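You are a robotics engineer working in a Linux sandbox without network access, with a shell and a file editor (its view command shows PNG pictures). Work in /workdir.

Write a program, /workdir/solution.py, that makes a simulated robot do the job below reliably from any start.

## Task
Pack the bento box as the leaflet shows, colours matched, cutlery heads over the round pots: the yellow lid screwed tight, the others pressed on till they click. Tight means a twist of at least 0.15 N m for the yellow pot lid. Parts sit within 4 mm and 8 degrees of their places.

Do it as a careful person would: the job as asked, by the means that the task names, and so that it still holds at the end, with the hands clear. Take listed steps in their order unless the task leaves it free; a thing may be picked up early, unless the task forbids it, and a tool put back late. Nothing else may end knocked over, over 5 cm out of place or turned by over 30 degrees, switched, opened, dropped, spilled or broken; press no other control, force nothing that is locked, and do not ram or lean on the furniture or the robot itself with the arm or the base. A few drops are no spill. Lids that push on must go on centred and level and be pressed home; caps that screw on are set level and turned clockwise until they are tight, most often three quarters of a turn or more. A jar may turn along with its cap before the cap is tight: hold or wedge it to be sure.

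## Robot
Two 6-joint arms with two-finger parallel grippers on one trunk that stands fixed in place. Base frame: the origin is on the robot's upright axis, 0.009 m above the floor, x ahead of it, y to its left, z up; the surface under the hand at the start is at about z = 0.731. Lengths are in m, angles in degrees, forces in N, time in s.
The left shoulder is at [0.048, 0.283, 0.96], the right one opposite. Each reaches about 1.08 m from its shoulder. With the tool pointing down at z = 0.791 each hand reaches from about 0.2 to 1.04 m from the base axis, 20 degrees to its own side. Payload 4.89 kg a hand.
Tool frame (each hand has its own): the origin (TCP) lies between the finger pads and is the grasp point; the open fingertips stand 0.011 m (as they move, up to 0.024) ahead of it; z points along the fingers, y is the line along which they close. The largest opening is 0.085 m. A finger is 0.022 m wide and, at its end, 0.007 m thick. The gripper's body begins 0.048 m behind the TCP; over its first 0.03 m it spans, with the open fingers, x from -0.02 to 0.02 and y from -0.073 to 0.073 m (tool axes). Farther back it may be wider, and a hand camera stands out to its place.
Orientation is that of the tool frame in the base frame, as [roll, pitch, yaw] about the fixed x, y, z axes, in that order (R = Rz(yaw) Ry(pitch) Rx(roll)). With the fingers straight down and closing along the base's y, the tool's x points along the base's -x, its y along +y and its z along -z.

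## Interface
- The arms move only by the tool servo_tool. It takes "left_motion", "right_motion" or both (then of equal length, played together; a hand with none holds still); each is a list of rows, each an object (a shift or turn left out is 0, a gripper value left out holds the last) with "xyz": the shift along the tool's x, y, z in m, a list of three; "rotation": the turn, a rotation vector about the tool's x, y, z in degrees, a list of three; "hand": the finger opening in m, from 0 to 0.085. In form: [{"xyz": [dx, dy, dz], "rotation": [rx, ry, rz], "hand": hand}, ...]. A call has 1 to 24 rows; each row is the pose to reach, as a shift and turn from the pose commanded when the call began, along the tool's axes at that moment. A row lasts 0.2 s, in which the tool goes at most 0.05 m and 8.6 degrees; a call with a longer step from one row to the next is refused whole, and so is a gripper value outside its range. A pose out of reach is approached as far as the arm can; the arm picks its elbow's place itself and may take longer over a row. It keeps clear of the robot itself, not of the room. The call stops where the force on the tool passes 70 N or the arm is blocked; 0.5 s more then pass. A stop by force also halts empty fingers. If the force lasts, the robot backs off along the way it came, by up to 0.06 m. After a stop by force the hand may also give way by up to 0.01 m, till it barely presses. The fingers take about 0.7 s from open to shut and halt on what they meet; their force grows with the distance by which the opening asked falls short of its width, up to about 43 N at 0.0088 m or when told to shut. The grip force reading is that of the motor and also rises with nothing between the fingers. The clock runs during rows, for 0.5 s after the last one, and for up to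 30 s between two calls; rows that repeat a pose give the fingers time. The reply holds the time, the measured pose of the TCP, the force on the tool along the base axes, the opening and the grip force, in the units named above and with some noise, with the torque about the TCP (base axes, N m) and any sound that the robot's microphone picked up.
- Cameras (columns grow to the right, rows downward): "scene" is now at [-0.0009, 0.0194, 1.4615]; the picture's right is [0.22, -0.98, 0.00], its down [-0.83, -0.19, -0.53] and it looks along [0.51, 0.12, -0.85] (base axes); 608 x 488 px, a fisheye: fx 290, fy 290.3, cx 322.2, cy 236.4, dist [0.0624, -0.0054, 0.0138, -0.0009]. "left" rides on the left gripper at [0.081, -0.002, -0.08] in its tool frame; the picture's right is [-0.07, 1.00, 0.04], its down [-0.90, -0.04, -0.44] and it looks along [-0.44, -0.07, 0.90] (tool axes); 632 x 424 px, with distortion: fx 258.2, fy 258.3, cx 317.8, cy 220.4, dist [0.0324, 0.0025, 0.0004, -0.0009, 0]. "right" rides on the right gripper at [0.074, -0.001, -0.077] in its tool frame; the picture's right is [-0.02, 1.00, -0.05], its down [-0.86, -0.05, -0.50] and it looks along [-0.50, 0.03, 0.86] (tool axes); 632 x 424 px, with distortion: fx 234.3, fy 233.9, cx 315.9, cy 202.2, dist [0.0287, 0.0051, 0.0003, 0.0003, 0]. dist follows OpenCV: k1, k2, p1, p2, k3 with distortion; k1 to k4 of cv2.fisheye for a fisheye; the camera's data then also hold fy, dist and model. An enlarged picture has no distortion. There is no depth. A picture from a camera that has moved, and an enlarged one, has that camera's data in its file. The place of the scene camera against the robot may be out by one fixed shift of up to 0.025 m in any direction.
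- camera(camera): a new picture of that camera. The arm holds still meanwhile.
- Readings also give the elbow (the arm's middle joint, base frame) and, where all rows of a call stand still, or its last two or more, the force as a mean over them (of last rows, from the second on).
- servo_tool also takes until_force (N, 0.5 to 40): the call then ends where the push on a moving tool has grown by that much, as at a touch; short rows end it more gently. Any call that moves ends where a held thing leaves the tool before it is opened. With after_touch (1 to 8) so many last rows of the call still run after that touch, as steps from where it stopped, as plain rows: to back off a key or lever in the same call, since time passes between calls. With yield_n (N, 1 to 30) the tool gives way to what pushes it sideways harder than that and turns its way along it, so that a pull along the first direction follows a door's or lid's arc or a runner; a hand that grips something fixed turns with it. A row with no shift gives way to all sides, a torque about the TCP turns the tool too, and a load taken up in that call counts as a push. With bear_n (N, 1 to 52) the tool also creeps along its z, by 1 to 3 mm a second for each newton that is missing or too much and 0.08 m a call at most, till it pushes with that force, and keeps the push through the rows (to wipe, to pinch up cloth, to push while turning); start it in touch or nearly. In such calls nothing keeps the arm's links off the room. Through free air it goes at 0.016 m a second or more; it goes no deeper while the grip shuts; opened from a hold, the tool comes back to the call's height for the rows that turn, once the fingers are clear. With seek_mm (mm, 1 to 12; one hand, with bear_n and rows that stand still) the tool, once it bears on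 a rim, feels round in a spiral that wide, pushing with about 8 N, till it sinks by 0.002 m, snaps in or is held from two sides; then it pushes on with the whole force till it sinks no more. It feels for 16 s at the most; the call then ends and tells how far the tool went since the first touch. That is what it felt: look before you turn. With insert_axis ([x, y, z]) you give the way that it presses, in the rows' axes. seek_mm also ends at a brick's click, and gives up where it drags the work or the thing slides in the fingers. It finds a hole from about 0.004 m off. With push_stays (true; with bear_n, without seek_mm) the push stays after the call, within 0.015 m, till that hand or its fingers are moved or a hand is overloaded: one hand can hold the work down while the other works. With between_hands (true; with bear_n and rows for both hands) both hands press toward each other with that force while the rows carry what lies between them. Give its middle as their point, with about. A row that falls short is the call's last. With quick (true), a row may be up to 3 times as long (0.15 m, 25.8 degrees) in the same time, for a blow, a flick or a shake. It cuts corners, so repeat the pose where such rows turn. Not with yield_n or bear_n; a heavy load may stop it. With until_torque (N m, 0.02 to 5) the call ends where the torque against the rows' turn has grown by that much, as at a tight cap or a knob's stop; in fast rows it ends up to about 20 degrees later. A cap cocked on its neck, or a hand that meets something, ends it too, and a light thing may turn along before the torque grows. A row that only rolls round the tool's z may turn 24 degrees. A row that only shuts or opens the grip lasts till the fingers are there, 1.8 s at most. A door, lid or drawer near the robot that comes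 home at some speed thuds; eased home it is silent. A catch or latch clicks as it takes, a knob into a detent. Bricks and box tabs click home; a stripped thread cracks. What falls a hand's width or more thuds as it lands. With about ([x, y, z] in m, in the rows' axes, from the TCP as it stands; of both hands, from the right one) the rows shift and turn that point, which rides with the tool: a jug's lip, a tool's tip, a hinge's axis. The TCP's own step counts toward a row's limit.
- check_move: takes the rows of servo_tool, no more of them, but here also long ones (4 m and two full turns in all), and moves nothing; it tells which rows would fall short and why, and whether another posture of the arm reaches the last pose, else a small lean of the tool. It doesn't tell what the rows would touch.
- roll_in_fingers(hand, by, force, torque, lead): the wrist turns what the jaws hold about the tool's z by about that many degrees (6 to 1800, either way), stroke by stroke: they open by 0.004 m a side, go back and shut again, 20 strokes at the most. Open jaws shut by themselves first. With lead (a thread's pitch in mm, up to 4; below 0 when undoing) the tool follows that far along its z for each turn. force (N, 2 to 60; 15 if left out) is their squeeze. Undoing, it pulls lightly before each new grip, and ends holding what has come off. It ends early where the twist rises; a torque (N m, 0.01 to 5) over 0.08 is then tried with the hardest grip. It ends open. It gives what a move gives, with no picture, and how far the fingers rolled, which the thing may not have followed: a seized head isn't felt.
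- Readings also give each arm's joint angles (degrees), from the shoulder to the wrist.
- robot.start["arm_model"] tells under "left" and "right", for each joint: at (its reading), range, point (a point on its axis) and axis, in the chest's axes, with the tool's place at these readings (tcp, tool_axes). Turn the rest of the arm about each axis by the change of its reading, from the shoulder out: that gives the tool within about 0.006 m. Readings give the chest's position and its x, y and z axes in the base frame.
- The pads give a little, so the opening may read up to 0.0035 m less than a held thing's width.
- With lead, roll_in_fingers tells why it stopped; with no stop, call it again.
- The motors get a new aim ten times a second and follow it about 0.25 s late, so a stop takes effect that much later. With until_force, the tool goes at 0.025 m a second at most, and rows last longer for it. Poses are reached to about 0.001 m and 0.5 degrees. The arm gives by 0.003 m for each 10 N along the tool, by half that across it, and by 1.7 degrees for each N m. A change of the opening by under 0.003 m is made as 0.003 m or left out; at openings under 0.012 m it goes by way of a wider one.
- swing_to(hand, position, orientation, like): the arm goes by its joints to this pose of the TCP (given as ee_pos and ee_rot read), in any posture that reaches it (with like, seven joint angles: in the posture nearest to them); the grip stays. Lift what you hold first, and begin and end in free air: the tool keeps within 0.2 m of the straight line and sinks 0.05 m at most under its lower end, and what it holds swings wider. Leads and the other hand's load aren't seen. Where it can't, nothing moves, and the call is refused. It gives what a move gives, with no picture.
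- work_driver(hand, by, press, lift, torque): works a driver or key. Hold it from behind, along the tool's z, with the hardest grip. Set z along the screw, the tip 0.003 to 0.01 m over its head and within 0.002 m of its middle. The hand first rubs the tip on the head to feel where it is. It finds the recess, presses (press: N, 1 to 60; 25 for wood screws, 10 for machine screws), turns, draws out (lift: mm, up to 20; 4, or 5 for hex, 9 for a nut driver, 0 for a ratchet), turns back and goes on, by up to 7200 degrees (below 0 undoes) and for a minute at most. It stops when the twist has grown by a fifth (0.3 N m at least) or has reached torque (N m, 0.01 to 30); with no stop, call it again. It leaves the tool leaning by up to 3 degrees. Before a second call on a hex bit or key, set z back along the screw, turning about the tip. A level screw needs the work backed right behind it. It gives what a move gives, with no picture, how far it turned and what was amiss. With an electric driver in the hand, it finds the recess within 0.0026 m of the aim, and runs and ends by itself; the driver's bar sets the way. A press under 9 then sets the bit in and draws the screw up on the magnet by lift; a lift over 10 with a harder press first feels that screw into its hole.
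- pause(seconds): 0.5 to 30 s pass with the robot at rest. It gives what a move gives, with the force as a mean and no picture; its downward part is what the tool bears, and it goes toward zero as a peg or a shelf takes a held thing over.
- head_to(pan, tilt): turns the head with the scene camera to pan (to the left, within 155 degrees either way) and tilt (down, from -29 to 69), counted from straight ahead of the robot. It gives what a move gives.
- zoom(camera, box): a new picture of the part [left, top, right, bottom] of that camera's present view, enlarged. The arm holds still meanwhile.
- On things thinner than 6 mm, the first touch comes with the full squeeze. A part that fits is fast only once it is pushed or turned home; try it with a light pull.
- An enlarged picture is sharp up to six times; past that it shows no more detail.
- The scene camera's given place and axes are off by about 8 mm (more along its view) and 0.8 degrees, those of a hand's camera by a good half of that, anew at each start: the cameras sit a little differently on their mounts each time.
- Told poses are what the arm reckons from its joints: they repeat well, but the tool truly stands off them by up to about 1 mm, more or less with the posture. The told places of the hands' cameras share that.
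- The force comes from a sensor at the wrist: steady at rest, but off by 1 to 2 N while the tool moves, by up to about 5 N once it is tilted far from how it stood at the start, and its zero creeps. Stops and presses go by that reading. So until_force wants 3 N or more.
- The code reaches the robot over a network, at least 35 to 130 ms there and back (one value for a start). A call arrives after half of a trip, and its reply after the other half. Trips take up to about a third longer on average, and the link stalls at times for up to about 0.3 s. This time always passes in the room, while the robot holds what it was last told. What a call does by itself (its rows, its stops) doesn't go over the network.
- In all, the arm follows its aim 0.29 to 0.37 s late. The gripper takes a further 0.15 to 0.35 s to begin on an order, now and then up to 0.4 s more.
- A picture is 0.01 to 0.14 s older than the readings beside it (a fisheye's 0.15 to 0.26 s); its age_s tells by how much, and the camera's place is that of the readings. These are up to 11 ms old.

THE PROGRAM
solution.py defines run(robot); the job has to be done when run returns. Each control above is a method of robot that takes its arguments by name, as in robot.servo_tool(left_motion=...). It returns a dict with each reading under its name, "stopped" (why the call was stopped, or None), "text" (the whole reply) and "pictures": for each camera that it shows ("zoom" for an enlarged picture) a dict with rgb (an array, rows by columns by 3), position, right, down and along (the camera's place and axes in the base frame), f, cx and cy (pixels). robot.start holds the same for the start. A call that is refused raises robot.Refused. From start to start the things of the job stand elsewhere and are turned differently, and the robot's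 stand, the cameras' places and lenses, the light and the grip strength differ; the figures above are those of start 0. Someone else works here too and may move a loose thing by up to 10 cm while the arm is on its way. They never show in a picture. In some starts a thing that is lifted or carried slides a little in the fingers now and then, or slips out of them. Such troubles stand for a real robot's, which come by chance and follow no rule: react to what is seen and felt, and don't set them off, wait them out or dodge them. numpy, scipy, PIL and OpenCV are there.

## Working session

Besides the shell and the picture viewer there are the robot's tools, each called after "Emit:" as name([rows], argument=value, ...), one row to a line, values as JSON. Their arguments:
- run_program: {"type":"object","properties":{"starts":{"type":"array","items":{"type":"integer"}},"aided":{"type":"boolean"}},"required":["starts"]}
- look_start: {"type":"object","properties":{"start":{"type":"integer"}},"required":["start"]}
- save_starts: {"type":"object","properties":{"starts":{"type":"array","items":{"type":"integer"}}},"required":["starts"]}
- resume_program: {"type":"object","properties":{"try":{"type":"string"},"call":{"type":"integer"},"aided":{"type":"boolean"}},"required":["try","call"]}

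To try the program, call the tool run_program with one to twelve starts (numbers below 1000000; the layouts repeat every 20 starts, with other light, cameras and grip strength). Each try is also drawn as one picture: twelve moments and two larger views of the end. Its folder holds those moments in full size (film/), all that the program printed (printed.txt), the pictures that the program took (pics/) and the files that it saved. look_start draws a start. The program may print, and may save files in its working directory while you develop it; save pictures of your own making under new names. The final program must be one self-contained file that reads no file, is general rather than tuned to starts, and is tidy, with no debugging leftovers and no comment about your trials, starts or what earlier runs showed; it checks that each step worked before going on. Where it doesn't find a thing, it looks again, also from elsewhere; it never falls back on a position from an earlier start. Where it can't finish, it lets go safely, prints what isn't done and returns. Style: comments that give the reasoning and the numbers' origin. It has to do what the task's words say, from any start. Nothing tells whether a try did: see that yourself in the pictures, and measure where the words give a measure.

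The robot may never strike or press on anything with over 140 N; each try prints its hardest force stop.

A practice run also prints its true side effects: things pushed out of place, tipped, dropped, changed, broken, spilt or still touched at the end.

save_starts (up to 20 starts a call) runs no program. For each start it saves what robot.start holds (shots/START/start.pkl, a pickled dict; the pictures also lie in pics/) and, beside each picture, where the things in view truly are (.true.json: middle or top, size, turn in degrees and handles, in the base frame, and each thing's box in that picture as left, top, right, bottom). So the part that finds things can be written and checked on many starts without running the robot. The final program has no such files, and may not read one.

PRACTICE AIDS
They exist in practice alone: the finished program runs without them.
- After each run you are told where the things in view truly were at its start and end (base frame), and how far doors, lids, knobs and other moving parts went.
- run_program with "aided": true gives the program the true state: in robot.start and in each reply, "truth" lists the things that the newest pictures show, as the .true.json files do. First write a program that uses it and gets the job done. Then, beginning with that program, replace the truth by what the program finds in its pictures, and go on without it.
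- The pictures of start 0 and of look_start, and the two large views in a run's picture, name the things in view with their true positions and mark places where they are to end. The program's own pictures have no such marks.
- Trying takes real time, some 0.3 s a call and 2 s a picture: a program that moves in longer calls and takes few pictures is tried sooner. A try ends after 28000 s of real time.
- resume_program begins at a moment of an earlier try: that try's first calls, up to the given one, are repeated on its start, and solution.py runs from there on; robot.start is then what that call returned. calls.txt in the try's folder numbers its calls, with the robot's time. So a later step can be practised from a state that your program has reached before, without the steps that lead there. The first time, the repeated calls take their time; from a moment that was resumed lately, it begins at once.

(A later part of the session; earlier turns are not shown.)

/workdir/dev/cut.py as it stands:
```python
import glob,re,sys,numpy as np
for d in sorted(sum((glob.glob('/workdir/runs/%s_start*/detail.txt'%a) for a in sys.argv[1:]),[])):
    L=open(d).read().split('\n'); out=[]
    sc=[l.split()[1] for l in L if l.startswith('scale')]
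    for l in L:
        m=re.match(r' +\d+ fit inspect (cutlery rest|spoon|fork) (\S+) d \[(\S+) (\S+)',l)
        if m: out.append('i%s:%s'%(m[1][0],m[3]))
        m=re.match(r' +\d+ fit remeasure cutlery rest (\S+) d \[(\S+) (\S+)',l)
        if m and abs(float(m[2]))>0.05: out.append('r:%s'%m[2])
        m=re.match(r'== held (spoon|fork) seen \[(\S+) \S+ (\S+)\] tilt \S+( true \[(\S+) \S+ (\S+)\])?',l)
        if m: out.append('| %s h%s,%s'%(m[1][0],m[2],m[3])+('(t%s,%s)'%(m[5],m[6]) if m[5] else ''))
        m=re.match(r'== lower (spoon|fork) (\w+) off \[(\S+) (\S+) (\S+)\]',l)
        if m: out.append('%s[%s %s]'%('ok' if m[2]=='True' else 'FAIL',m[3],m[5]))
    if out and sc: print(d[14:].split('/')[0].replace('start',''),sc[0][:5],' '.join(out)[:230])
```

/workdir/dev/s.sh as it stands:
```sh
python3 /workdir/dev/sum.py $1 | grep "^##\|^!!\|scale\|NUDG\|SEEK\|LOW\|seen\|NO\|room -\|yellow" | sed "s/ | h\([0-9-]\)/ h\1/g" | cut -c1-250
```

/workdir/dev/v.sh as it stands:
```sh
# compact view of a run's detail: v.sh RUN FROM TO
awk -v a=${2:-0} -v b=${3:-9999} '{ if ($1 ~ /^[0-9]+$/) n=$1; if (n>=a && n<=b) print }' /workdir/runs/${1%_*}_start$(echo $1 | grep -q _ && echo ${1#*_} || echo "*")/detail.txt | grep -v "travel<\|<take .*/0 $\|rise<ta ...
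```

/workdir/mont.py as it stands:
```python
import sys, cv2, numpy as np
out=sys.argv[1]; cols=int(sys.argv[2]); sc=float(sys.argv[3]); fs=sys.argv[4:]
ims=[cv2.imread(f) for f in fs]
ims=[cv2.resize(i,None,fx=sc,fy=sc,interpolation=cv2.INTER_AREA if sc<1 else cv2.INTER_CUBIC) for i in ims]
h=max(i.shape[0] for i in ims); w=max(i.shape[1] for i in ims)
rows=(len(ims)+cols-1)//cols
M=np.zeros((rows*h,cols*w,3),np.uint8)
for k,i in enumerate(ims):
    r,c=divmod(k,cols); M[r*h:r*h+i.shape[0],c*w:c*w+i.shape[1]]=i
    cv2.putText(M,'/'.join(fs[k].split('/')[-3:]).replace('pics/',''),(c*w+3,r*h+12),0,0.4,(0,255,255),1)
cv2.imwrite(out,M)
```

Emit:
run_program(starts=[31,33,34,35,36,38], aided=true)

```text
start 31: the program ran to its end; ended at 970 s after 425 calls; force stops 0; side effects: none; picture: runs/041_start31/film.png
truly, at the start (base frame, m): bento box middle [0.571, 0.138, 0.783], turned 8.0 degrees; ice pack middle [0.347, 0.139, 0.768], turned -155.0 degrees; divider middle [0.573, -0.13, 0.774], turned 88.0 degrees; divider middle [0.613, -0.12, 0.774], turned 87.0 degrees; lettuce tub middle [0.511, -0.238, 0.765], turned 147.0 degrees; mince tub middle [0.382, -0.059, 0.765], turned 88.0 degrees; salsa pot middle [0.389, -0.35, 0.765], turned -16.0 degrees; dressing pot middle [0.661, -0.042, 0.765], turned -9.0 degrees; travel fork middle [0.278, 0.462, 0.749], turned -93.0 degrees; travel spoon middle [0.326, 0.314, 0.749], turned 99.0 degrees; cutlery rest middle [0.412, 0.426, 0.752], turned -88.0 degrees; green tub lid middle [0.359, -0.184, 0.75], turned 109.0 degrees; brown tub lid middle [0.492, -0.106, 0.75], turned 75.0 degrees; red pot lid middle [0.692, -0.205, 0.75], turned 78.0 degrees; yellow pot lid middle [0.464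, -0.385, 0.75], turned -92.0 degrees; bento lid middle [0.589, 0.409, 0.764], turned -90.0 degrees
truly, at the end (base frame, m): bento box middle [0.553, 0.072, 0.783], turned 7.0 degrees; ice pack middle [0.553, 0.071, 0.772], turned -173.0 degrees; divider middle [0.491, 0.064, 0.772], turned 6.0 degrees; divider middle [0.616, 0.079, 0.772], turned 7.0 degrees; lettuce tub middle [0.484, 0.111, 0.769], turned -173.0 degrees; mince tub middle [0.495, 0.019, 0.769], turned 7.0 degrees; salsa pot middle [0.51, -0.074, 0.772], turned -76.0 degrees; dressing pot middle [0.622, 0.035, 0.769], turned -33.0 degrees; travel fork middle [0.278, 0.462, 0.749], turned -93.0 degrees; travel spoon middle [0.326, 0.314, 0.749], turned 99.0 degrees; cutlery rest middle [0.412, 0.426, 0.752], turned -88.0 degrees; green tub lid middle [0.359, -0.184, 0.75], turned 109.0 degrees; brown tub lid middle [0.486, -0.13, 0.75], turned 69.0 degrees; red pot lid middle [0.692, -0.205, 0.75], turned 78.0 degrees; yellow pot lid middle [0.464, -0.385, 0.75], turned -92.0 degrees; bento lid middle [0.589, 0.409, 0.764], turned -90.0 degrees
the views of the box do not agree; looking again
the salsa pot slipped in the fingers; trying again
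the salsa pot is not where it was seen; trying again
the salsa pot is not where it was seen; trying again
the salsa pot is not where it was seen; trying again
the salsa pot is not where it was seen; trying again
no salsa pot is to be seen; trying again
no salsa pot is to be seen; trying again
no salsa pot is to be seen; trying again
no salsa pot is to be seen; trying again
gave up: no salsa pot is to be seen
left: [['salsa pot'], ['green lid', 'brown lid', 'red lid', 'yellow lid'], ['cutlery rest'], ['spoon', 'fork'], ['box lid']] calls 425 cpu 285

start 33: the program ran to its end; ended at 940 s after 537 calls; force stops 0; side effects: none; picture: runs/041_start33/film.png
truly, at the start (base frame, m): bento box middle [0.647, 0.074, 0.777], turned -65.0 degrees; ice pack middle [0.472, 0.232, 0.764], turned 10.0 degrees; divider middle [0.653, -0.121, 0.764], turned 75.0 degrees; divider middle [0.709, -0.117, 0.769], turned 74.0 degrees; lettuce tub middle [0.49, -0.274, 0.761], turned 54.0 degrees; mince tub middle [0.775, 0.118, 0.761], turned 90.0 degrees; salsa pot middle [0.513, -0.169, 0.761], turned 82.0 degrees; dressing pot middle [0.777, -0.119, 0.761], turned -56.0 degrees; travel fork middle [0.662, 0.24, 0.747], turned -3.0 degrees; travel spoon middle [0.465, 0.477, 0.747], turned 79.0 degrees; cutlery rest middle [0.522, 0.39, 0.75], turned -94.0 degrees; green tub lid middle [0.513, -0.348, 0.748], turned 23.0 degrees; brown tub lid middle [0.704, -0.287, 0.748], turned 105.0 degrees; red pot lid middle [0.469, 0.024, 0.748], turned 120.0 degrees; yellow pot lid middle [0.625, -0.411, 0.748], turned 12.0 degrees; bento lid middle [0.725, 0.428, 0.76], turned 57.0 degrees
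truly, at the end (base frame, m): bento box middle [0.648, 0.076, 0.777], turned -65.0 degrees; ice pack middle [0.649, 0.076, 0.768], turned 115.0 degrees; divider middle [0.625, 0.126, 0.768], turned -64.0 degrees; divider middle [0.672, 0.026, 0.768], turned -65.0 degrees; mince tub middle [0.587, 0.109, 0.765], turned 115.0 degrees; dressing pot middle [0.636, 0.007, 0.765], turned -35.0 degrees; travel fork middle [0.66, 0.084, 0.801], turned -64.0 degrees; travel spoon middle [0.636, 0.072, 0.801], turned -65.0 degrees; cutlery rest middle [0.648, 0.078, 0.795], turned -65.0 degrees; brown tub lid middle [0.587, 0.109, 0.781], turned 115.0 degrees; red pot lid middle [0.71, 0.043, 0.781], turned 146.0 degrees; bento lid middle [0.648, 0.076, 0.821], turned -65.0 degrees
left: [] calls 537 cpu 73

start 34: the program ran to its end; ended at 1507 s after 786 calls; force stops 0; side effects: none; picture: runs/041_start34/film.png
truly, at the start (base frame, m): bento box middle [0.587, 0.004, 0.766], turned -8.0 degrees; ice pack middle [0.397, -0.012, 0.752], turned -176.0 degrees; divider middle [0.528, 0.179, 0.757], turned -169.0 degrees; divider middle [0.507, 0.226, 0.752], turned -169.0 degrees; lettuce tub middle [0.644, -0.168, 0.75], turned 60.0 degrees; mince tub middle [0.383, -0.204, 0.75], turned -103.0 degrees; salsa pot middle [0.606, -0.263, 0.75], turned -141.0 degrees; dressing pot middle [0.754, -0.341, 0.75], turned 151.0 degrees; travel fork middle [0.369, 0.325, 0.736], turned 91.0 degrees; travel spoon middle [0.402, 0.131, 0.736], turned 40.0 degrees; cutlery rest middle [0.445, 0.334, 0.738], turned -95.0 degrees; green tub lid middle [0.428, -0.483, 0.737], turned 113.0 degrees; brown tub lid middle [0.516, -0.302, 0.737], turned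 40.0 degrees; red pot lid middle [0.367, -0.345, 0.737], turned 16.0 degrees; yellow pot lid middle [0.59, -0.351, 0.737], turned 15.0 degrees; bento lid middle [0.638, 0.416, 0.749], turned -78.0 degrees
truly, at the end (base frame, m): bento box middle [0.573, -0.015, 0.766], turned -11.0 degrees; ice pack middle [0.574, -0.014, 0.756], turned -11.0 degrees; divider middle [0.52, -0.005, 0.756], turned 170.0 degrees; divider middle [0.628, -0.025, 0.756], turned 169.0 degrees; mince tub middle [0.51, -0.045, 0.753], turned 169.0 degrees; dressing pot middle [0.621, -0.065, 0.753], turned -131.0 degrees; travel fork middle [0.369, 0.325, 0.736], turned 91.0 degrees; travel spoon middle [0.402, 0.131, 0.736], turned 40.0 degrees; cutlery rest middle [0.445, 0.334, 0.738], turned -95.0 degrees; green tub lid middle [0.525, 0.036, 0.769], turned 170.0 degrees; brown tub lid middle [0.435, -0.322, 0.737], turned 96.0 degrees; red pot lid middle [0.636, 0.015, 0.769], turned 95.0 degrees; yellow pot lid middle [0.621, -0.065, 0.769], turned 12.0 degrees; bento lid middle [0.638, 0.416, 0.749], turned -78.0 degrees; divider rack middle [0.525, 0.196, 0.74], turned 11.0 degrees
the brown lid is no longer where it was seen; trying again
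the brown lid does not lie true; trying again
the brown lid is not where it was seen; trying again
the fingers did not get round the brown lid; trying again
the fingers did not get round the brown lid; trying again
the fingers did not get round the brown lid; trying again
the brown lid is no longer where it was seen; trying again
the brown lid does not go in; trying again
gave up: the brown lid does not go in
left: [['brown lid'], ['cutlery rest'], ['spoon', 'fork'], ['box lid']] calls 786 cpu 138

start 35: the program ran to its end; ended at 1445 s after 830 calls; force stops 0; side effects: none; picture: runs/041_start35/film.png
truly, at the start (base frame, m): bento box middle [0.645, 0.052, 0.772], turned 83.0 degrees; ice pack middle [0.413, 0.005, 0.757], turned 128.0 degrees; divider middle [0.398, -0.168, 0.762], turned -86.0 degrees; divider middle [0.361, -0.171, 0.762], turned -86.0 degrees; lettuce tub middle [0.558, -0.218, 0.754], turned 81.0 degrees; mince tub middle [0.513, -0.323, 0.754], turned 19.0 degrees; salsa pot middle [0.634, -0.113, 0.754], turned -5.0 degrees; dressing pot middle [0.521, -0.113, 0.754], turned -144.0 degrees; travel fork middle [0.396, 0.225, 0.739], turned -86.0 degrees; travel spoon middle [0.492, 0.502, 0.739], turned 10.0 degrees; cutlery rest middle [0.504, 0.336, 0.741], turned -102.0 degrees; green tub lid middle [0.684, -0.399, 0.74], turned 75.0 degrees; brown tub lid middle [0.322, -0.37, 0.74], turned -54.0 degrees; red pot lid middle [0.711, -0.241, 0.74], turned -42.0 degrees; yellow pot lid middle [0.501, -0.422, 0.74], turned -98.0 degrees; bento lid middle [0.681, 0.332, 0.753], turned -100.0 degrees
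truly, at the end (base frame, m): bento box middle [0.65, 0.052, 0.772], turned 84.0 degrees; ice pack middle [0.651, 0.052, 0.761], turned 84.0 degrees; salsa pot middle [0.612, 0.118, 0.758], turned -71.0 degrees; dressing pot middle [0.702, 0.109, 0.758], turned -156.0 degrees; travel fork middle [0.635, 0.053, 0.797], turned 84.0 degrees; travel spoon middle [0.664, 0.049, 0.797], turned 84.0 degrees; cutlery rest middle [0.649, 0.052, 0.791], turned 84.0 degrees; green tub lid middle [0.598, -0.004, 0.776], turned 84.0 degrees; brown tub lid middle [0.688, -0.014, 0.776], turned 84.0 degrees; red pot lid middle [0.612, 0.118, 0.776], turned -48.0 degrees; yellow pot lid middle [0.702, 0.109, 0.776], turned 66.0 degrees; bento lid middle [0.676, 0.336, 0.753], turned -101.0 degrees; leaflet middle [0.885, 0.036, 0.861], turned -101.0 degrees; divider rack middle [0.38, -0.17, 0.743], turned 94.0 degrees; can of tuna middle [1.054, 0.535, 0.753], turned -106.0 degrees
the green lid is no longer where it was seen; trying again
the box is not where it was; trying again
the box is not where it was; trying again
the box is not where it was; trying again
the box is not where it was; trying again
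the box is not where it was; trying again
the box is not where it was; trying again
the box is not where it was; trying again
gave up: the box is not where it was
left: [['box lid']] calls 830 cpu 79

start 36: the program ran to its end; ended at 466 s after 127 calls; force stops 0; side effects: none; picture: runs/041_start36/film.png
truly, at the start (base frame, m): bento box middle [0.516, 0.04, 0.768], turned 79.0 degrees; ice pack middle [0.667, -0.011, 0.754], turned -172.0 degrees; divider middle [0.641, -0.17, 0.759], turned 97.0 degrees; divider middle [0.678, -0.166, 0.759], turned 97.0 degrees; lettuce tub middle [0.388, -0.132, 0.751], turned -82.0 degrees; mince tub middle [0.846, -0.26, 0.751], turned -160.0 degrees; salsa pot middle [0.556, -0.26, 0.751], turned -98.0 degrees; dressing pot middle [0.454, -0.427, 0.751], turned 109.0 degrees; travel fork middle [0.389, 0.484, 0.736], turned -70.0 degrees; travel spoon middle [0.396, 0.198, 0.736], turned -84.0 degrees; cutlery rest middle [0.486, 0.314, 0.738], turned -95.0 degrees; green tub lid middle [0.484, -0.185, 0.737], turned -103.0 degrees; brown tub lid middle [0.674, -0.33, 0.737], turned -47.0 degrees; red pot lid middle [0.507, -0.354, 0.737], turned -93.0 degrees; yellow pot lid middle [0.58, -0.177, 0.737], turned -151.0 degrees; bento lid middle [0.663, 0.387, 0.75], turned -94.0 degrees
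truly, at the end (base frame, m): bento box middle [0.516, 0.04, 0.768], turned 79.0 degrees; ice pack middle [0.758, -0.023, 0.743], turned 2.0 degrees; divider middle [0.641, -0.17, 0.759], turned 97.0 degrees; divider middle [0.678, -0.166, 0.759], turned 97.0 degrees; lettuce tub middle [0.388, -0.132, 0.751], turned -82.0 degrees; mince tub middle [0.846, -0.26, 0.751], turned -160.0 degrees; salsa pot middle [0.556, -0.26, 0.751], turned -98.0 degrees; dressing pot middle [0.454, -0.427, 0.751], turned 109.0 degrees; travel fork middle [0.389, 0.484, 0.736], turned -70.0 degrees; travel spoon middle [0.396, 0.198, 0.736], turned -84.0 degrees; cutlery rest middle [0.486, 0.314, 0.738], turned -95.0 degrees; green tub lid middle [0.484, -0.185, 0.737], turned -103.0 degrees; brown tub lid middle [0.674, -0.33, 0.737], turned -47.0 degrees; red pot lid middle [0.507, -0.354, 0.737], turned -93.0 degrees; yellow pot lid middle [0.58, -0.177, 0.737], turned -151.0 degrees; bento lid middle [0.663, 0.387, 0.75], turned -94.0 degrees
the ice pack is no longer where it was seen; trying again
the ice pack is not where it was seen; trying again
the ice pack is not where it was seen; trying again
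the ice pack is not where it was seen; trying again
the ice pack is not where it was seen; trying again
the ice pack is not where it was seen; trying again
the ice pack is not where it was seen; trying again
gave up: the ice pack is not where it was seen
left: [['ice pack'], ['divider', 'divider'], ['lettuce tub', 'mince tub', 'salsa pot', 'dressing pot'], ['green lid', 'brown lid', 'red lid', 'yellow lid'], ['cutlery rest'], ['spoon', 'fork'], ['box lid']] calls 127 cpu 399

start 38: the program ran to its end; ended at 994 s after 555 calls; force stops 0; side effects: none; picture: runs/041_start38/film.png
truly, at the start (base frame, m): bento box middle [0.584, 0.051, 0.776], turned -3.0 degrees; ice pack middle [0.299, 0.088, 0.762], turned 175.0 degrees; divider middle [0.369, -0.16, 0.762], turned 88.0 degrees; divider middle [0.425, -0.145, 0.767], turned 89.0 degrees; lettuce tub middle [0.477, -0.071, 0.759], turned -16.0 degrees; mince tub middle [0.537, -0.16, 0.759], turned -61.0 degrees; salsa pot middle [0.505, -0.339, 0.759], turned 162.0 degrees; dressing pot middle [0.495, -0.26, 0.759], turned -136.0 degrees; travel fork middle [0.318, 0.411, 0.745], turned 99.0 degrees; travel spoon middle [0.343, 0.185, 0.745], turned 98.0 degrees; cutlery rest middle [0.418, 0.112, 0.747], turned 96.0 degrees; green tub lid middle [0.694, -0.116, 0.746], turned -150.0 degrees; brown tub lid middle [0.409, -0.263, 0.746], turned -154.0 degrees; red pot lid middle [0.691, -0.347, 0.746], turned 36.0 degrees; yellow pot lid middle [0.331, -0.119, 0.746], turned -92.0 degrees; bento lid middle [0.576, 0.387, 0.758], turned 61.0 degrees
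truly, at the end (base frame, m): bento box middle [0.587, 0.052, 0.776], turned -3.0 degrees; green tub lid middle [0.533, 0.097, 0.779], turned 178.0 degrees; bento lid middle [0.587, 0.052, 0.82], turned -3.0 degrees; divider rack middle [0.408, -0.145, 0.749], turned -91.0 degrees
the fingers did not get round the lettuce tub; trying again
left: [] calls 555 cpu 61
```

```bash
cd /workdir; sh dev/s.sh 041 | grep -v "yellow.*T0.24ok | insp\|^scale"; python3 dev/cut.py 041; python3 dev/check.py 041 | cut -c1-260
```

```text
## 041_start31
!!!! 26 the views of the box do not agree; looking again
   83 ice pack room 15.6 | held 0.87/0.89 | [0.3 0.2 0.1] | LOW 99 fit box_is_there box 0.00 | held 0.86/0.86 | [0.1 0.2 0.0] | insp 0.77 1.3 0.3
   121 divider room 14.7 | held 1.00/1.00 | NUDGES 4 [-0.3 -0.7 -0.3] | LOW 144 fit box_is_there box 0.67 | insp 0.96 -0.7 -0.2
   156 divider room 30.6 | held 1.00/1.00 | [-0.1 -0.2 -0.4] | LOW 172 fit box_is_there box 0.62 | insp 0.67 0.3 -0.1
!!!! 194 the salsa pot slipped in the fingers; trying again
!!!! 197 the salsa pot is not where it was seen; trying again
   227 dressing pot room 9.2 | LOW 230 fit take dressing pot 0.46 | LOW 227 fit take dressing pot 0.58 | held 0.92/0.92 | [0.3 0.4 -0.1] | insp 1.00 0.7 -0.1
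!!!! 285 the salsa pot is not where it was seen; trying again
!!!! 294 the salsa pot is not where it was seen; trying again
!!!! 303 the salsa pot is not where it was seen; trying again
!!!! 327 no salsa pot is to be seen; trying again
!!!! 351 no salsa pot is to be seen; trying again
!!!! 375 no salsa pot is to be seen; trying again
!!!! 399 no salsa pot is to be seen; trying again
!!!! 423 gave up: no salsa pot is to be seen
!!!! 425 left: [['salsa pot'], ['green lid', 'brown lid', 'red lid', 'yellow lid'], ['cutl
## 041_start33
   443 spoon room 101.0 | held 0.82/0.96 seen [-1.9 -0.1 0.9] tilt 0.2 true [0.2 -1.4 -0.0] 0 | NUDGES 4 [-1.3 0.5 -0.5] | insp 0.74 -0.9 0.6
   482 fork room -7.9 | held 0.87/0.88 | [-0.6 -0.0 -0.1] | insp 0.90 1.1 0.1
!!!! 537 left: [] calls 537 cpu 73
## 041_start34
   140 salsa pot room 18.9 | held 0.85/0.85 | [0.0 -0.7 0.1] | LOW 154 fit box_is_there box 0.61 | insp 1.00 0.1 -0.8
   336 brown lid room 112.8 | LOW 339 fit take brown lid 0.00
!!!! 339 the brown lid is no longer where it was seen; trying again
!!!! 405 the brown lid does not lie true; trying again
!!!! 414 the brown lid is not where it was seen; trying again
   thud[] | 425 brown lid room -7.7 | LOW 428 fit take brown lid 0.46 | LOW 425 fit take brown lid 0.60
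!!!! 434 the fingers did not get round the brown lid; trying again
   445 brown lid room -7.4 | LOW 445 fit take brown lid 0.61
!!!! 454 the fingers did not get round the brown lid; trying again
   465 brown lid room -7.5 | LOW 469 fit take brown lid 0.51 | LOW 465 fit take brown lid 0.60
!!!! 476 the fingers did not get round the brown lid; trying again
   487 brown lid room -7.0 | LOW 490 fit take brown lid 0.39
!!!! 490 the brown lid is no longer where it was seen; trying again
   500 brown lid room 123.9 | held 0.89/0.89 seen [-0.3 0.3 -0.0] tilt 0.2 true [0.7 -0.8 -0.2] 180 | SEEK | NUDGES 4 False off [-1.4 -0.2 -5.8] | held 0.91/0.93 seen [-0.3 0.3 -0.2] tilt 0.1 true [0.9 0.0 -0.6] 179 | SEEK | NUDGES 10 False off [-2.8
!!!! 643 the brown lid does not go in; trying again
   649 brown lid room 118.0 | held 0.89/0.89 seen [-0.2 0.3 0.1] tilt 0.2 true [0.5 -0.2 0.7] 180 | SEEK | NUDGES 4 False off [-1.2 -0.2 -6.4] | held 0.91/0.91 seen [-0.6 0.2 -0.1] tilt 0.2 true [0.7 -0.2 -0.1] 179 | SEEK | NUDGES 10 False off [-3.0 
!!!! 784 gave up: the brown lid does not go in
!!!! 786 left: [['brown lid'], ['cutlery rest'], ['spoon', 'fork'], ['box lid']] calls 786
## 041_start35
   56 ice pack room 54.5 | LOW 59 fit take ice pack 0.67 | held 0.82/0.84 | [0.4 -0.2 -0.0] | LOW 79 fit find_box box 0.69 | LOW 83 fit find_box box 0.69 | insp 0.77 1.4 -0.5
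   90 divider room 16.4 | held 1.00/1.00 | NUDGES 1 [0.0 0.1 -0.8] | insp 1.00 0.1 0.3
   121 divider room 29.6 | held 1.00/1.00 seen [0.4 0.1 0.0] tilt 0.1 true [0.3 -0.1 1.5] 0 | [-0.3 -0.2 -0.8] | insp 1.00 0.5 0.2
   150 dressing pot room 7.4 | held 0.80/0.80 | [0.1 0.6 -0.2] | LOW 164 fit box_is_there box 0.49 | LOW 170 fit find_box box 0.69 | LOW 174 fit find_box box 0.69 | insp 1.00 0.2 0.1
   206 salsa pot room 5.9 | held 0.81/0.81 | [-0.4 0.1 -0.1] | LOW 220 fit box_is_there box 0.52 | LOW 226 fit find_box box 0.69 | LOW 230 fit find_box box 0.69 | insp 0.90 0.2 0.3
   262 red lid room 65.3 | held 0.98/0.98 | [-0.7 -0.1 -1.5] h1.1 | snap['30'] | LOW 291 fit find_box box 0.69 | LOW 295 fit find_box box 0.69 | insp 1.00 -0.3 -0.1
   301 yellow lid room 123.2 | held 1.00/1.00 | [-0.4 -0.1 -5.5] h4.5 h3.2 h1.9 h0.8 h0.3 | T0.24ok | LOW 361 fit find_box box 0.68 | LOW 365 fit find_box box 0.68 | insp 1.00 -1.7 -0.4
   371 green lid room 161.4 | LOW 374 fit take green lid 0.00
!!!! 374 the green lid is no longer where it was seen; trying again
   405 brown lid room 69.8 | held 0.73/0.93 seen [0.2 0.3 3.4] tilt 0.3 true [0.2 0.1 3.6] 0 | [-0.1 -0.4 -1.0] h1.2 | snap['15'] | insp 1.00 0.0 -0.1
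   479 cutlery rest room 18.9 | held 0.30/0.96 seen [-0.8 0.0 9.5] tilt 0.2 true [-0.6 -0.3 8.7] 1 | [-0.2 -0.2 0.6] | insp 0.86 -1.2 0.7
   506 spoon room 88.6 | held 0.92/0.95 seen [-0.3 0.3 -0.1] tilt 0.1 true [-1.7 -0.1 -0.0] 0 | [0.1 -0.1 0.1] | insp 0.88 -0.3 0.1
   562 box lid room 121.6 | LOW 575 fit find_box box 0.34 | [-0.1 -0.1 -0.1]
!!!! 585 the box is not where it was; trying again
   591 box lid room 122.3 | LOW 600 fit find_box box 0.00 | LOW 604 fit find_box box 0.00 | NUDGES 10 False off [-2.5 0.1 -5.5]
!!!! 654 the box is not where it was; trying again
   660 box lid room 122.8 | LOW 669 fit find_box box 0.00 | LOW 673 fit find_box box 0.00 | [-0.3 -0.2 0.1]
!!!! 683 the box is not where it was; trying again
   689 box lid room 123.7 | LOW 698 fit find_box box 0.00 | LOW 702 fit find_box box 0.00 | [-0.1 0.1 0.1]
!!!! 712 the box is not where it was; trying again
   718 box lid room 124.2 | LOW 727 fit find_box box 0.00 | LOW 731 fit find_box box 0.00 | [-0.2 -0.4 0.0]
!!!! 741 the box is not where it was; trying again
   747 box lid room 124.4 | LOW 756 fit find_box box 0.00 | LOW 760 fit find_box box 0.00 | [0.2 0.1 0.1]
!!!! 770 the box is not where it was; trying again
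   776 box lid room 125.0 | LOW 785 fit find_box box 0.00 | LOW 789 fit find_box box 0.00 | [0.2 -0.0 0.0]
!!!! 799 the box is not where it was; trying again
   805 box lid room 125.3 | LOW 814 fit find_box box 0.00 | LOW 818 fit find_box box 0.00 | [-0.2 0.1 0.1]
!!!! 828 gave up: the box is not where it was
!!!! 830 left: [['box lid']] calls 830 cpu 79
## 041_start36
   56 ice pack room 11.0 | LOW 59 fit take ice pack 0.25
!!!! 59 the ice pack is no longer where it was seen; trying again
!!!! 68 the ice pack is not where it was seen; trying again
!!!! 75 the ice pack is not where it was seen; trying again
!!!! 85 the ice pack is not where it was seen; trying again
!!!! 95 the ice pack is not where it was seen; trying again
!!!! 105 the ice pack is not where it was seen; trying again
!!!! 115 the ice pack is not where it was seen; trying again
!!!! 125 gave up: the ice pack is not where it was seen
!!!! 127 left: [['ice pack'], ['divider', 'divider'], ['lettuce tub', 'mince tub', 'salsa 
## 041_start38
   86 divider room 26.2 | held 1.00/1.00 seen [-0.2 -0.1 -0.0] tilt 0.4 true [0.2 0.7 -1.7] 0 | [-0.5 0.6 0.1] | insp 1.00 -1.0 0.7
   140 salsa pot room 15.2 | held 0.78/0.78 seen [-0.3 0.1 0.2] tilt 0.1 true [-0.6 -0.1 -2.2] 0 | [-0.3 0.1 0.4] | insp 1.00 0.3 0.1
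   166 dressing pot room 26.3 | held 0.86/0.86 seen [0.0 0.2 0.4] tilt 0.4 true [0.1 0.4 -1.5] 1 | [-0.2 -0.4 0.5] | insp 1.00 -0.4 -0.1
!!!! 224 the fingers did not get round the lettuce tub; trying again
   230 lettuce tub room -1.3 | held 1.00/1.00 | [-0.1 0.2 0.4] | insp 0.96 -0.1 -0.2
   256 red lid room 123.1 | held 1.00/1.00 seen [-0.1 0.0 1.1] tilt 0.2 true [-0.7 -0.1 -1.5] 0 | [-0.3 -0.0 -1.2] h1.4 | snap['30'] | insp 1.00 0.1 -0.2
   350 brown lid room 26.0 | held 0.91/0.91 seen [0.1 0.1 0.1] tilt 0.2 true [-0.3 0.2 -1.9] 0 | [-0.2 0.8 -0.9] h1.5 | snap['30'] | insp 0.93 -0.0 -0.3
   385 green lid room 5.0 | held 0.91/0.91 seen [-0.2 -0.0 0.1] tilt 0.1 true [-0.6 -0.1 -1.5] 0 | [0.0 0.2 -1.5] h1.4 | snap['30'] | insp 0.93 0.2 0.1
   421 cutlery rest room -5.9 | held 0.92/0.92 seen [0.5 -0.0 -0.3] tilt 0.1 true [-0.0 0.0 -1.5] 0 | [0.1 -0.1 0.0] | insp 0.89 0.9 -0.4
   498 fork room 50.9 | held 0.91/0.92 seen [0.4 -0.1 -0.0] tilt 0.2 true [0.2 0.1 -1.9] 0 | [0.5 0.2 -0.1] | insp 0.89 0.9 -0.2
!!!! 555 left: [] calls 555 cpu 61
041_33 0.953 ic:0.4 | s h-1.9,0.9(t0.2,-0.0) ok[-1.3 -0.5] is:-0.9 r:-0.2 | f h0.0,-0.2(t0.5,-0.3) ok[-0.6 -0.1] if:1.1 r:0.1
041_35 1.044 ic:-1.2 | s h-0.3,-0.1(t-1.7,-0.0) ok[0.1 0.1] is:-0.3 r:0.5 | f h0.9,0.2(t-0.1,0.5) ok[-0.2 -0.0] if:0.7 r:-0.9
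041_38 0.966 ic:0.9 | s h0.3,-1.0(t0.2,-0.9) ok[-0.2 0.0] is:-0.2 ok[-0.0 0.1] | f h0.4,-0.0(t0.2,-1.9) ok[0.5 -0.1] if:0.9 r:-0.3
ice pack        n 6 median [  0.1  -0.5 -10.4   0. ] mad [0.3 0.9 0.2 0. ]
divider         n 12 median [  0.5  -0.1 -10.3   0. ] mad [0.5 0.7 0.2 0. ]
       041_start34 [  2.    2.8 -10.5   0. ]
lettuce tub     n 6 median [  0.4   0.8 -13.4   0. ] mad [0.5 0.3 0.3 0. ]
       041_start34 [  1.7   3.2 -13.7   0. ]
mince tub       n 6 median [ -0.2   0.1 -13.4   0. ] mad [0.5 0.4 0.3 0. ]
       041_start34 [ -2.3   2.7 -13.7   0. ]
salsa pot       n 6 median [  0.1  -1.4 -13.4   0. ] mad [1.4 2.2 0.5 0. ]
       041_start34 [  2.3  -2.7 -13.7   0. ]
dressing pot    n 6 median [  0.4   0.7 -13.4   0. ] mad [0.3 1.  0.3 0. ]
       041_start34 [ -1.8  -2.2 -13.7   0. ]
travel fork     n 6 median [-1.3 97.8 -3.8  0. ] mad [112.9  97.3  27.7   0. ]
       041_start33 [-2.1  0.9 25.2  0. ]
       041_start35 [-0.6  0.4 23.9  0. ]
       041_start38 [ 0.2  0.5 23.8  0. ]
travel spoon    n 6 median [-1.5 67.9 -3.8  0. ] mad [67.1 67.5 27.7  0. ]
       041_start33 [-1.5  0.8 25.2  0. ]
       041_start35 [-1.5  0.4 23.9  0. ]
       041_start38 [-1.2  0.4 23.8  0. ]
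cutlery rest    n 6 median [-1.4 41.2 -5.3  0. ] mad [48.4 40.3 24.   0. ]
       041_start33 [-1.8  0.9 18.9  0. ]
       041_start35 [-0.1  1.  18.2  0. ]
       041_start38 [-1.1  0.9 18.6  0. ]
green tub lid   n 6 median [0.4 0.5 3.1 0. ] mad [0.8 1.5 0.9 0. ]
       041_start34 [1.7 3.2 3.2 0. ]
brown tub lid   n 6 median [-13.7 -73.  -13.6   0. ] mad [14.  73.1 16.9  0. ]
       041_start33 [0.3 0.1 4.2 0. ]
       041_start35 [0.  0.1 3.8 0. ]
       041_start38 [0.3 0.2 3.1 0. ]
red pot lid     n 6 median [ 0.4 -1.4  3.1  0. ] mad [1.2 2.2 0.9 0. ]
       041_start34 [ 2.3 -2.7  3.2  0. ]
yellow pot lid  n 6 median [-0.7 -1.5  3.1  0. ] mad [1.4 2.2 0.9 0. ]
       041_start34 [-1.8 -2.2  3.2  0. ]
bento lid       n 6 median [ 41.6   2.2 -17.6   0. ] mad [41.6 41.4  0.4  0. ]
       041_start33 [ 0.   0.  46.1  0. ]
       041_start38 [ 0.   0.  45.5  0. ]
```

```bash
cd /workdir; ls runs/041_start35/dbg | grep jpg | sed -n '/^56/,/^58/p' | tr '\n' ' '; ls runs/041_start31/dbg | grep "^19.*jpg" | tr '\n' ' '; ls runs/041_start36/dbg | grep "^0[56].*jpg" | tr '\n' ' '; python3 mont.py /tmp/m.png 3 0.7 runs/041_start35/dbg/{571,575,600}.jpg runs/041_start31/dbg/197.jpg runs/041_start36/dbg/{059,064}.jpg; W=150 sh dev/v.sh 041_35 568 577; W=190 sh dev/v.sh 041_34 384 408 | grep -v "fit held"
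```

```text
560.jpg 562.jpg 565.jpg 571.jpg 572.jpg 573.jpg 575.jpg 576.jpg 577.jpg 589.jpg 196.jpg 197.jpg 199.jpg 050.jpg 051.jpg 052.jpg 054.jpg 056.jpg 059.jpg 063.jpg 064.jpg 065.jpg 067.jpg 068.jpg 568 l move<rise<lift 5 p [680.5 331.3 799.0] [-179.8 0.0 -99.7] F [-0.5 -0.2 -2.6] T [0.03 -0.08 -0.01] w 16.6/29 
569 l move<lift 7 p [680.8 331.2 864.9] [179.8 -0.1 -99.7] F [-0.8 -0.6 -3.1] T [0.09 -0.11 -0.02] w 16.6/29 
 571 fit find_box box 0.70 d [0.4 0.5 -0.0] [0.0 0.0 0.0] at [648.4 51.9 734.6] 83.9
 572 search other [0.69 0.53 0.52] [619.3 45.9 734.6] 173.9
 575 fit find_box box 0.34 d [-0.2 2.6 0.1] [0.0 0.0 0.0] at [619.4 48.6 734.7] -6.1
 386 fit take brown lid 1.00 d [-0.5 0.4 0.0] [0.0 0.0 0.1] at [474.0 -355.6 731.6] 41.4
388 r fingers<grips<take 2 p [473.7 -354.8 756.9] [-180.0 0.2 -138.6] F [0.4 0.6 0.1] T [-0.06 0.06 0.02] w 52.4/38 
389 r move<rise<lift 5 p [473.5 -355.2 777.1] [-180.0 0.2 -138.6] F [0.3 0.7 -0.9] T [-0.10 0.04 0.00] w 52.4/38 
390 r move<lift 6 p [473.8 -354.9 835.6] [-180.0 0.2 -138.6] F [0.4 0.6 -0.3] T [-0.08 0.07 0.00] w 52.4/37 
 392 fit find_box box 1.00 d [-0.2 -0.4 0.2] [0.0 0.0 0.4] at [590.1 5.8 731.8] -7.7
393 r move<sight<set_in 3 p [574.4 -32.8 836.5] [179.9 -0.2 172.3] F [-0.1 0.7 -0.5] T [-0.09 -0.02 0.00] w 52.4/38 
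 392 fit remeasure mince tub 0.97 d [-0.2 0.3 0.0] [0.0 0.0 -0.2] at [528.9 -26.7 735.4] -7.7
== held brown lid seen [-0.2 0.3 0.2] tilt 0.3 true [-0.0 -0.3 0.4] 0
396 r move<set_in 4 p [528.7 -25.5 836.2] [-176.7 -0.2 172.3] F [0.2 0.3 0.1] T [-0.04 0.03 -0.02] w 52.4/38 
397 r feel<lower<set_in 9 p [529.7 -25.2 802.4] [-176.7 -0.2 172.3] F [-0.5 0.5 0.2] T [-0.06 -0.06 0.00] w 52.4/38 
398 r feel<set_down<lower 12 p [529.4 -25.0 791.6] [-176.8 -0.2 172.3] F [0.2 0.2 1.1] T [0.05 0.05 -0.01] w 52.4/38 stopped in row 11 
== lower brown lid True off [-0.2 0.5 -0.9] [-0.3 0.2 -0.1]
399 r fingers<let_go 2 p [529.4 -25.7 791.7] [-176.5 -0.1 172.4] F [-0.4 0.2 0.5] T [-0.07 0.02 -0.01] w 52.4/1 
400 r move<rise<withdraw<let_go 5 p [529.5 -25.7 806.7] [-176.5 -0.1 172.4] F [0.7 0.0 -0.6] T [0.00 0.10 -0.01] w 52.4/2 
401 r move<rise<withdraw<let_go 4 p [529.2 -25.7 843.5] [-176.5 -0.1 172.4] F [0.7 0.5 -0.5] T [-0.07 0.11 -0.02] w 52.4/2 
402 r move<lean_on<press_home 2 p [529.1 -26.0 843.4] [-179.9 0.0 172.4] F [0.1 0.3 -0.8] T [-0.04 0.02 -0.01] w 52.4/1 
403 r fingers<lean_on<press_home 2 p [529.1 -26.1 843.4] [-179.9 0.0 172.4] F [0.2 0.3 -0.9] T [-0.04 0.02 -0.01] w 52.4/35 
404 r feel<lean_on<press_home 8 p [529.3 -26.9 806.3] [-179.9 0.0 172.4] F [0.3 0.8 -0.7] T [-0.04 0.00 0.02] w 52.4/35 
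405 r feel<lean_on<press_home 8 p [529.2 -26.6 795.4] [-179.7 0.2 172.3] F [0.0 -0.2 1.4] T [-0.13 -0.08 -0.02] w 52.4/35 
!!!! 405 the brown lid does not lie true; trying again
406 r move<rise<withdraw 5 p [528.9 -26.9 809.1] [-179.9 0.1 172.4] F [-0.1 0.8 -0.8] T [-0.12 -0.02 -0.01] w 52.4/35 
407 r move<rise<withdraw 4 p [528.9 -26.8 844.0] [-179.8 0.0 172.4] F [0.3 0.5 -0.4] T [-0.06 0.04 -0.02] w 52.4/35 
```

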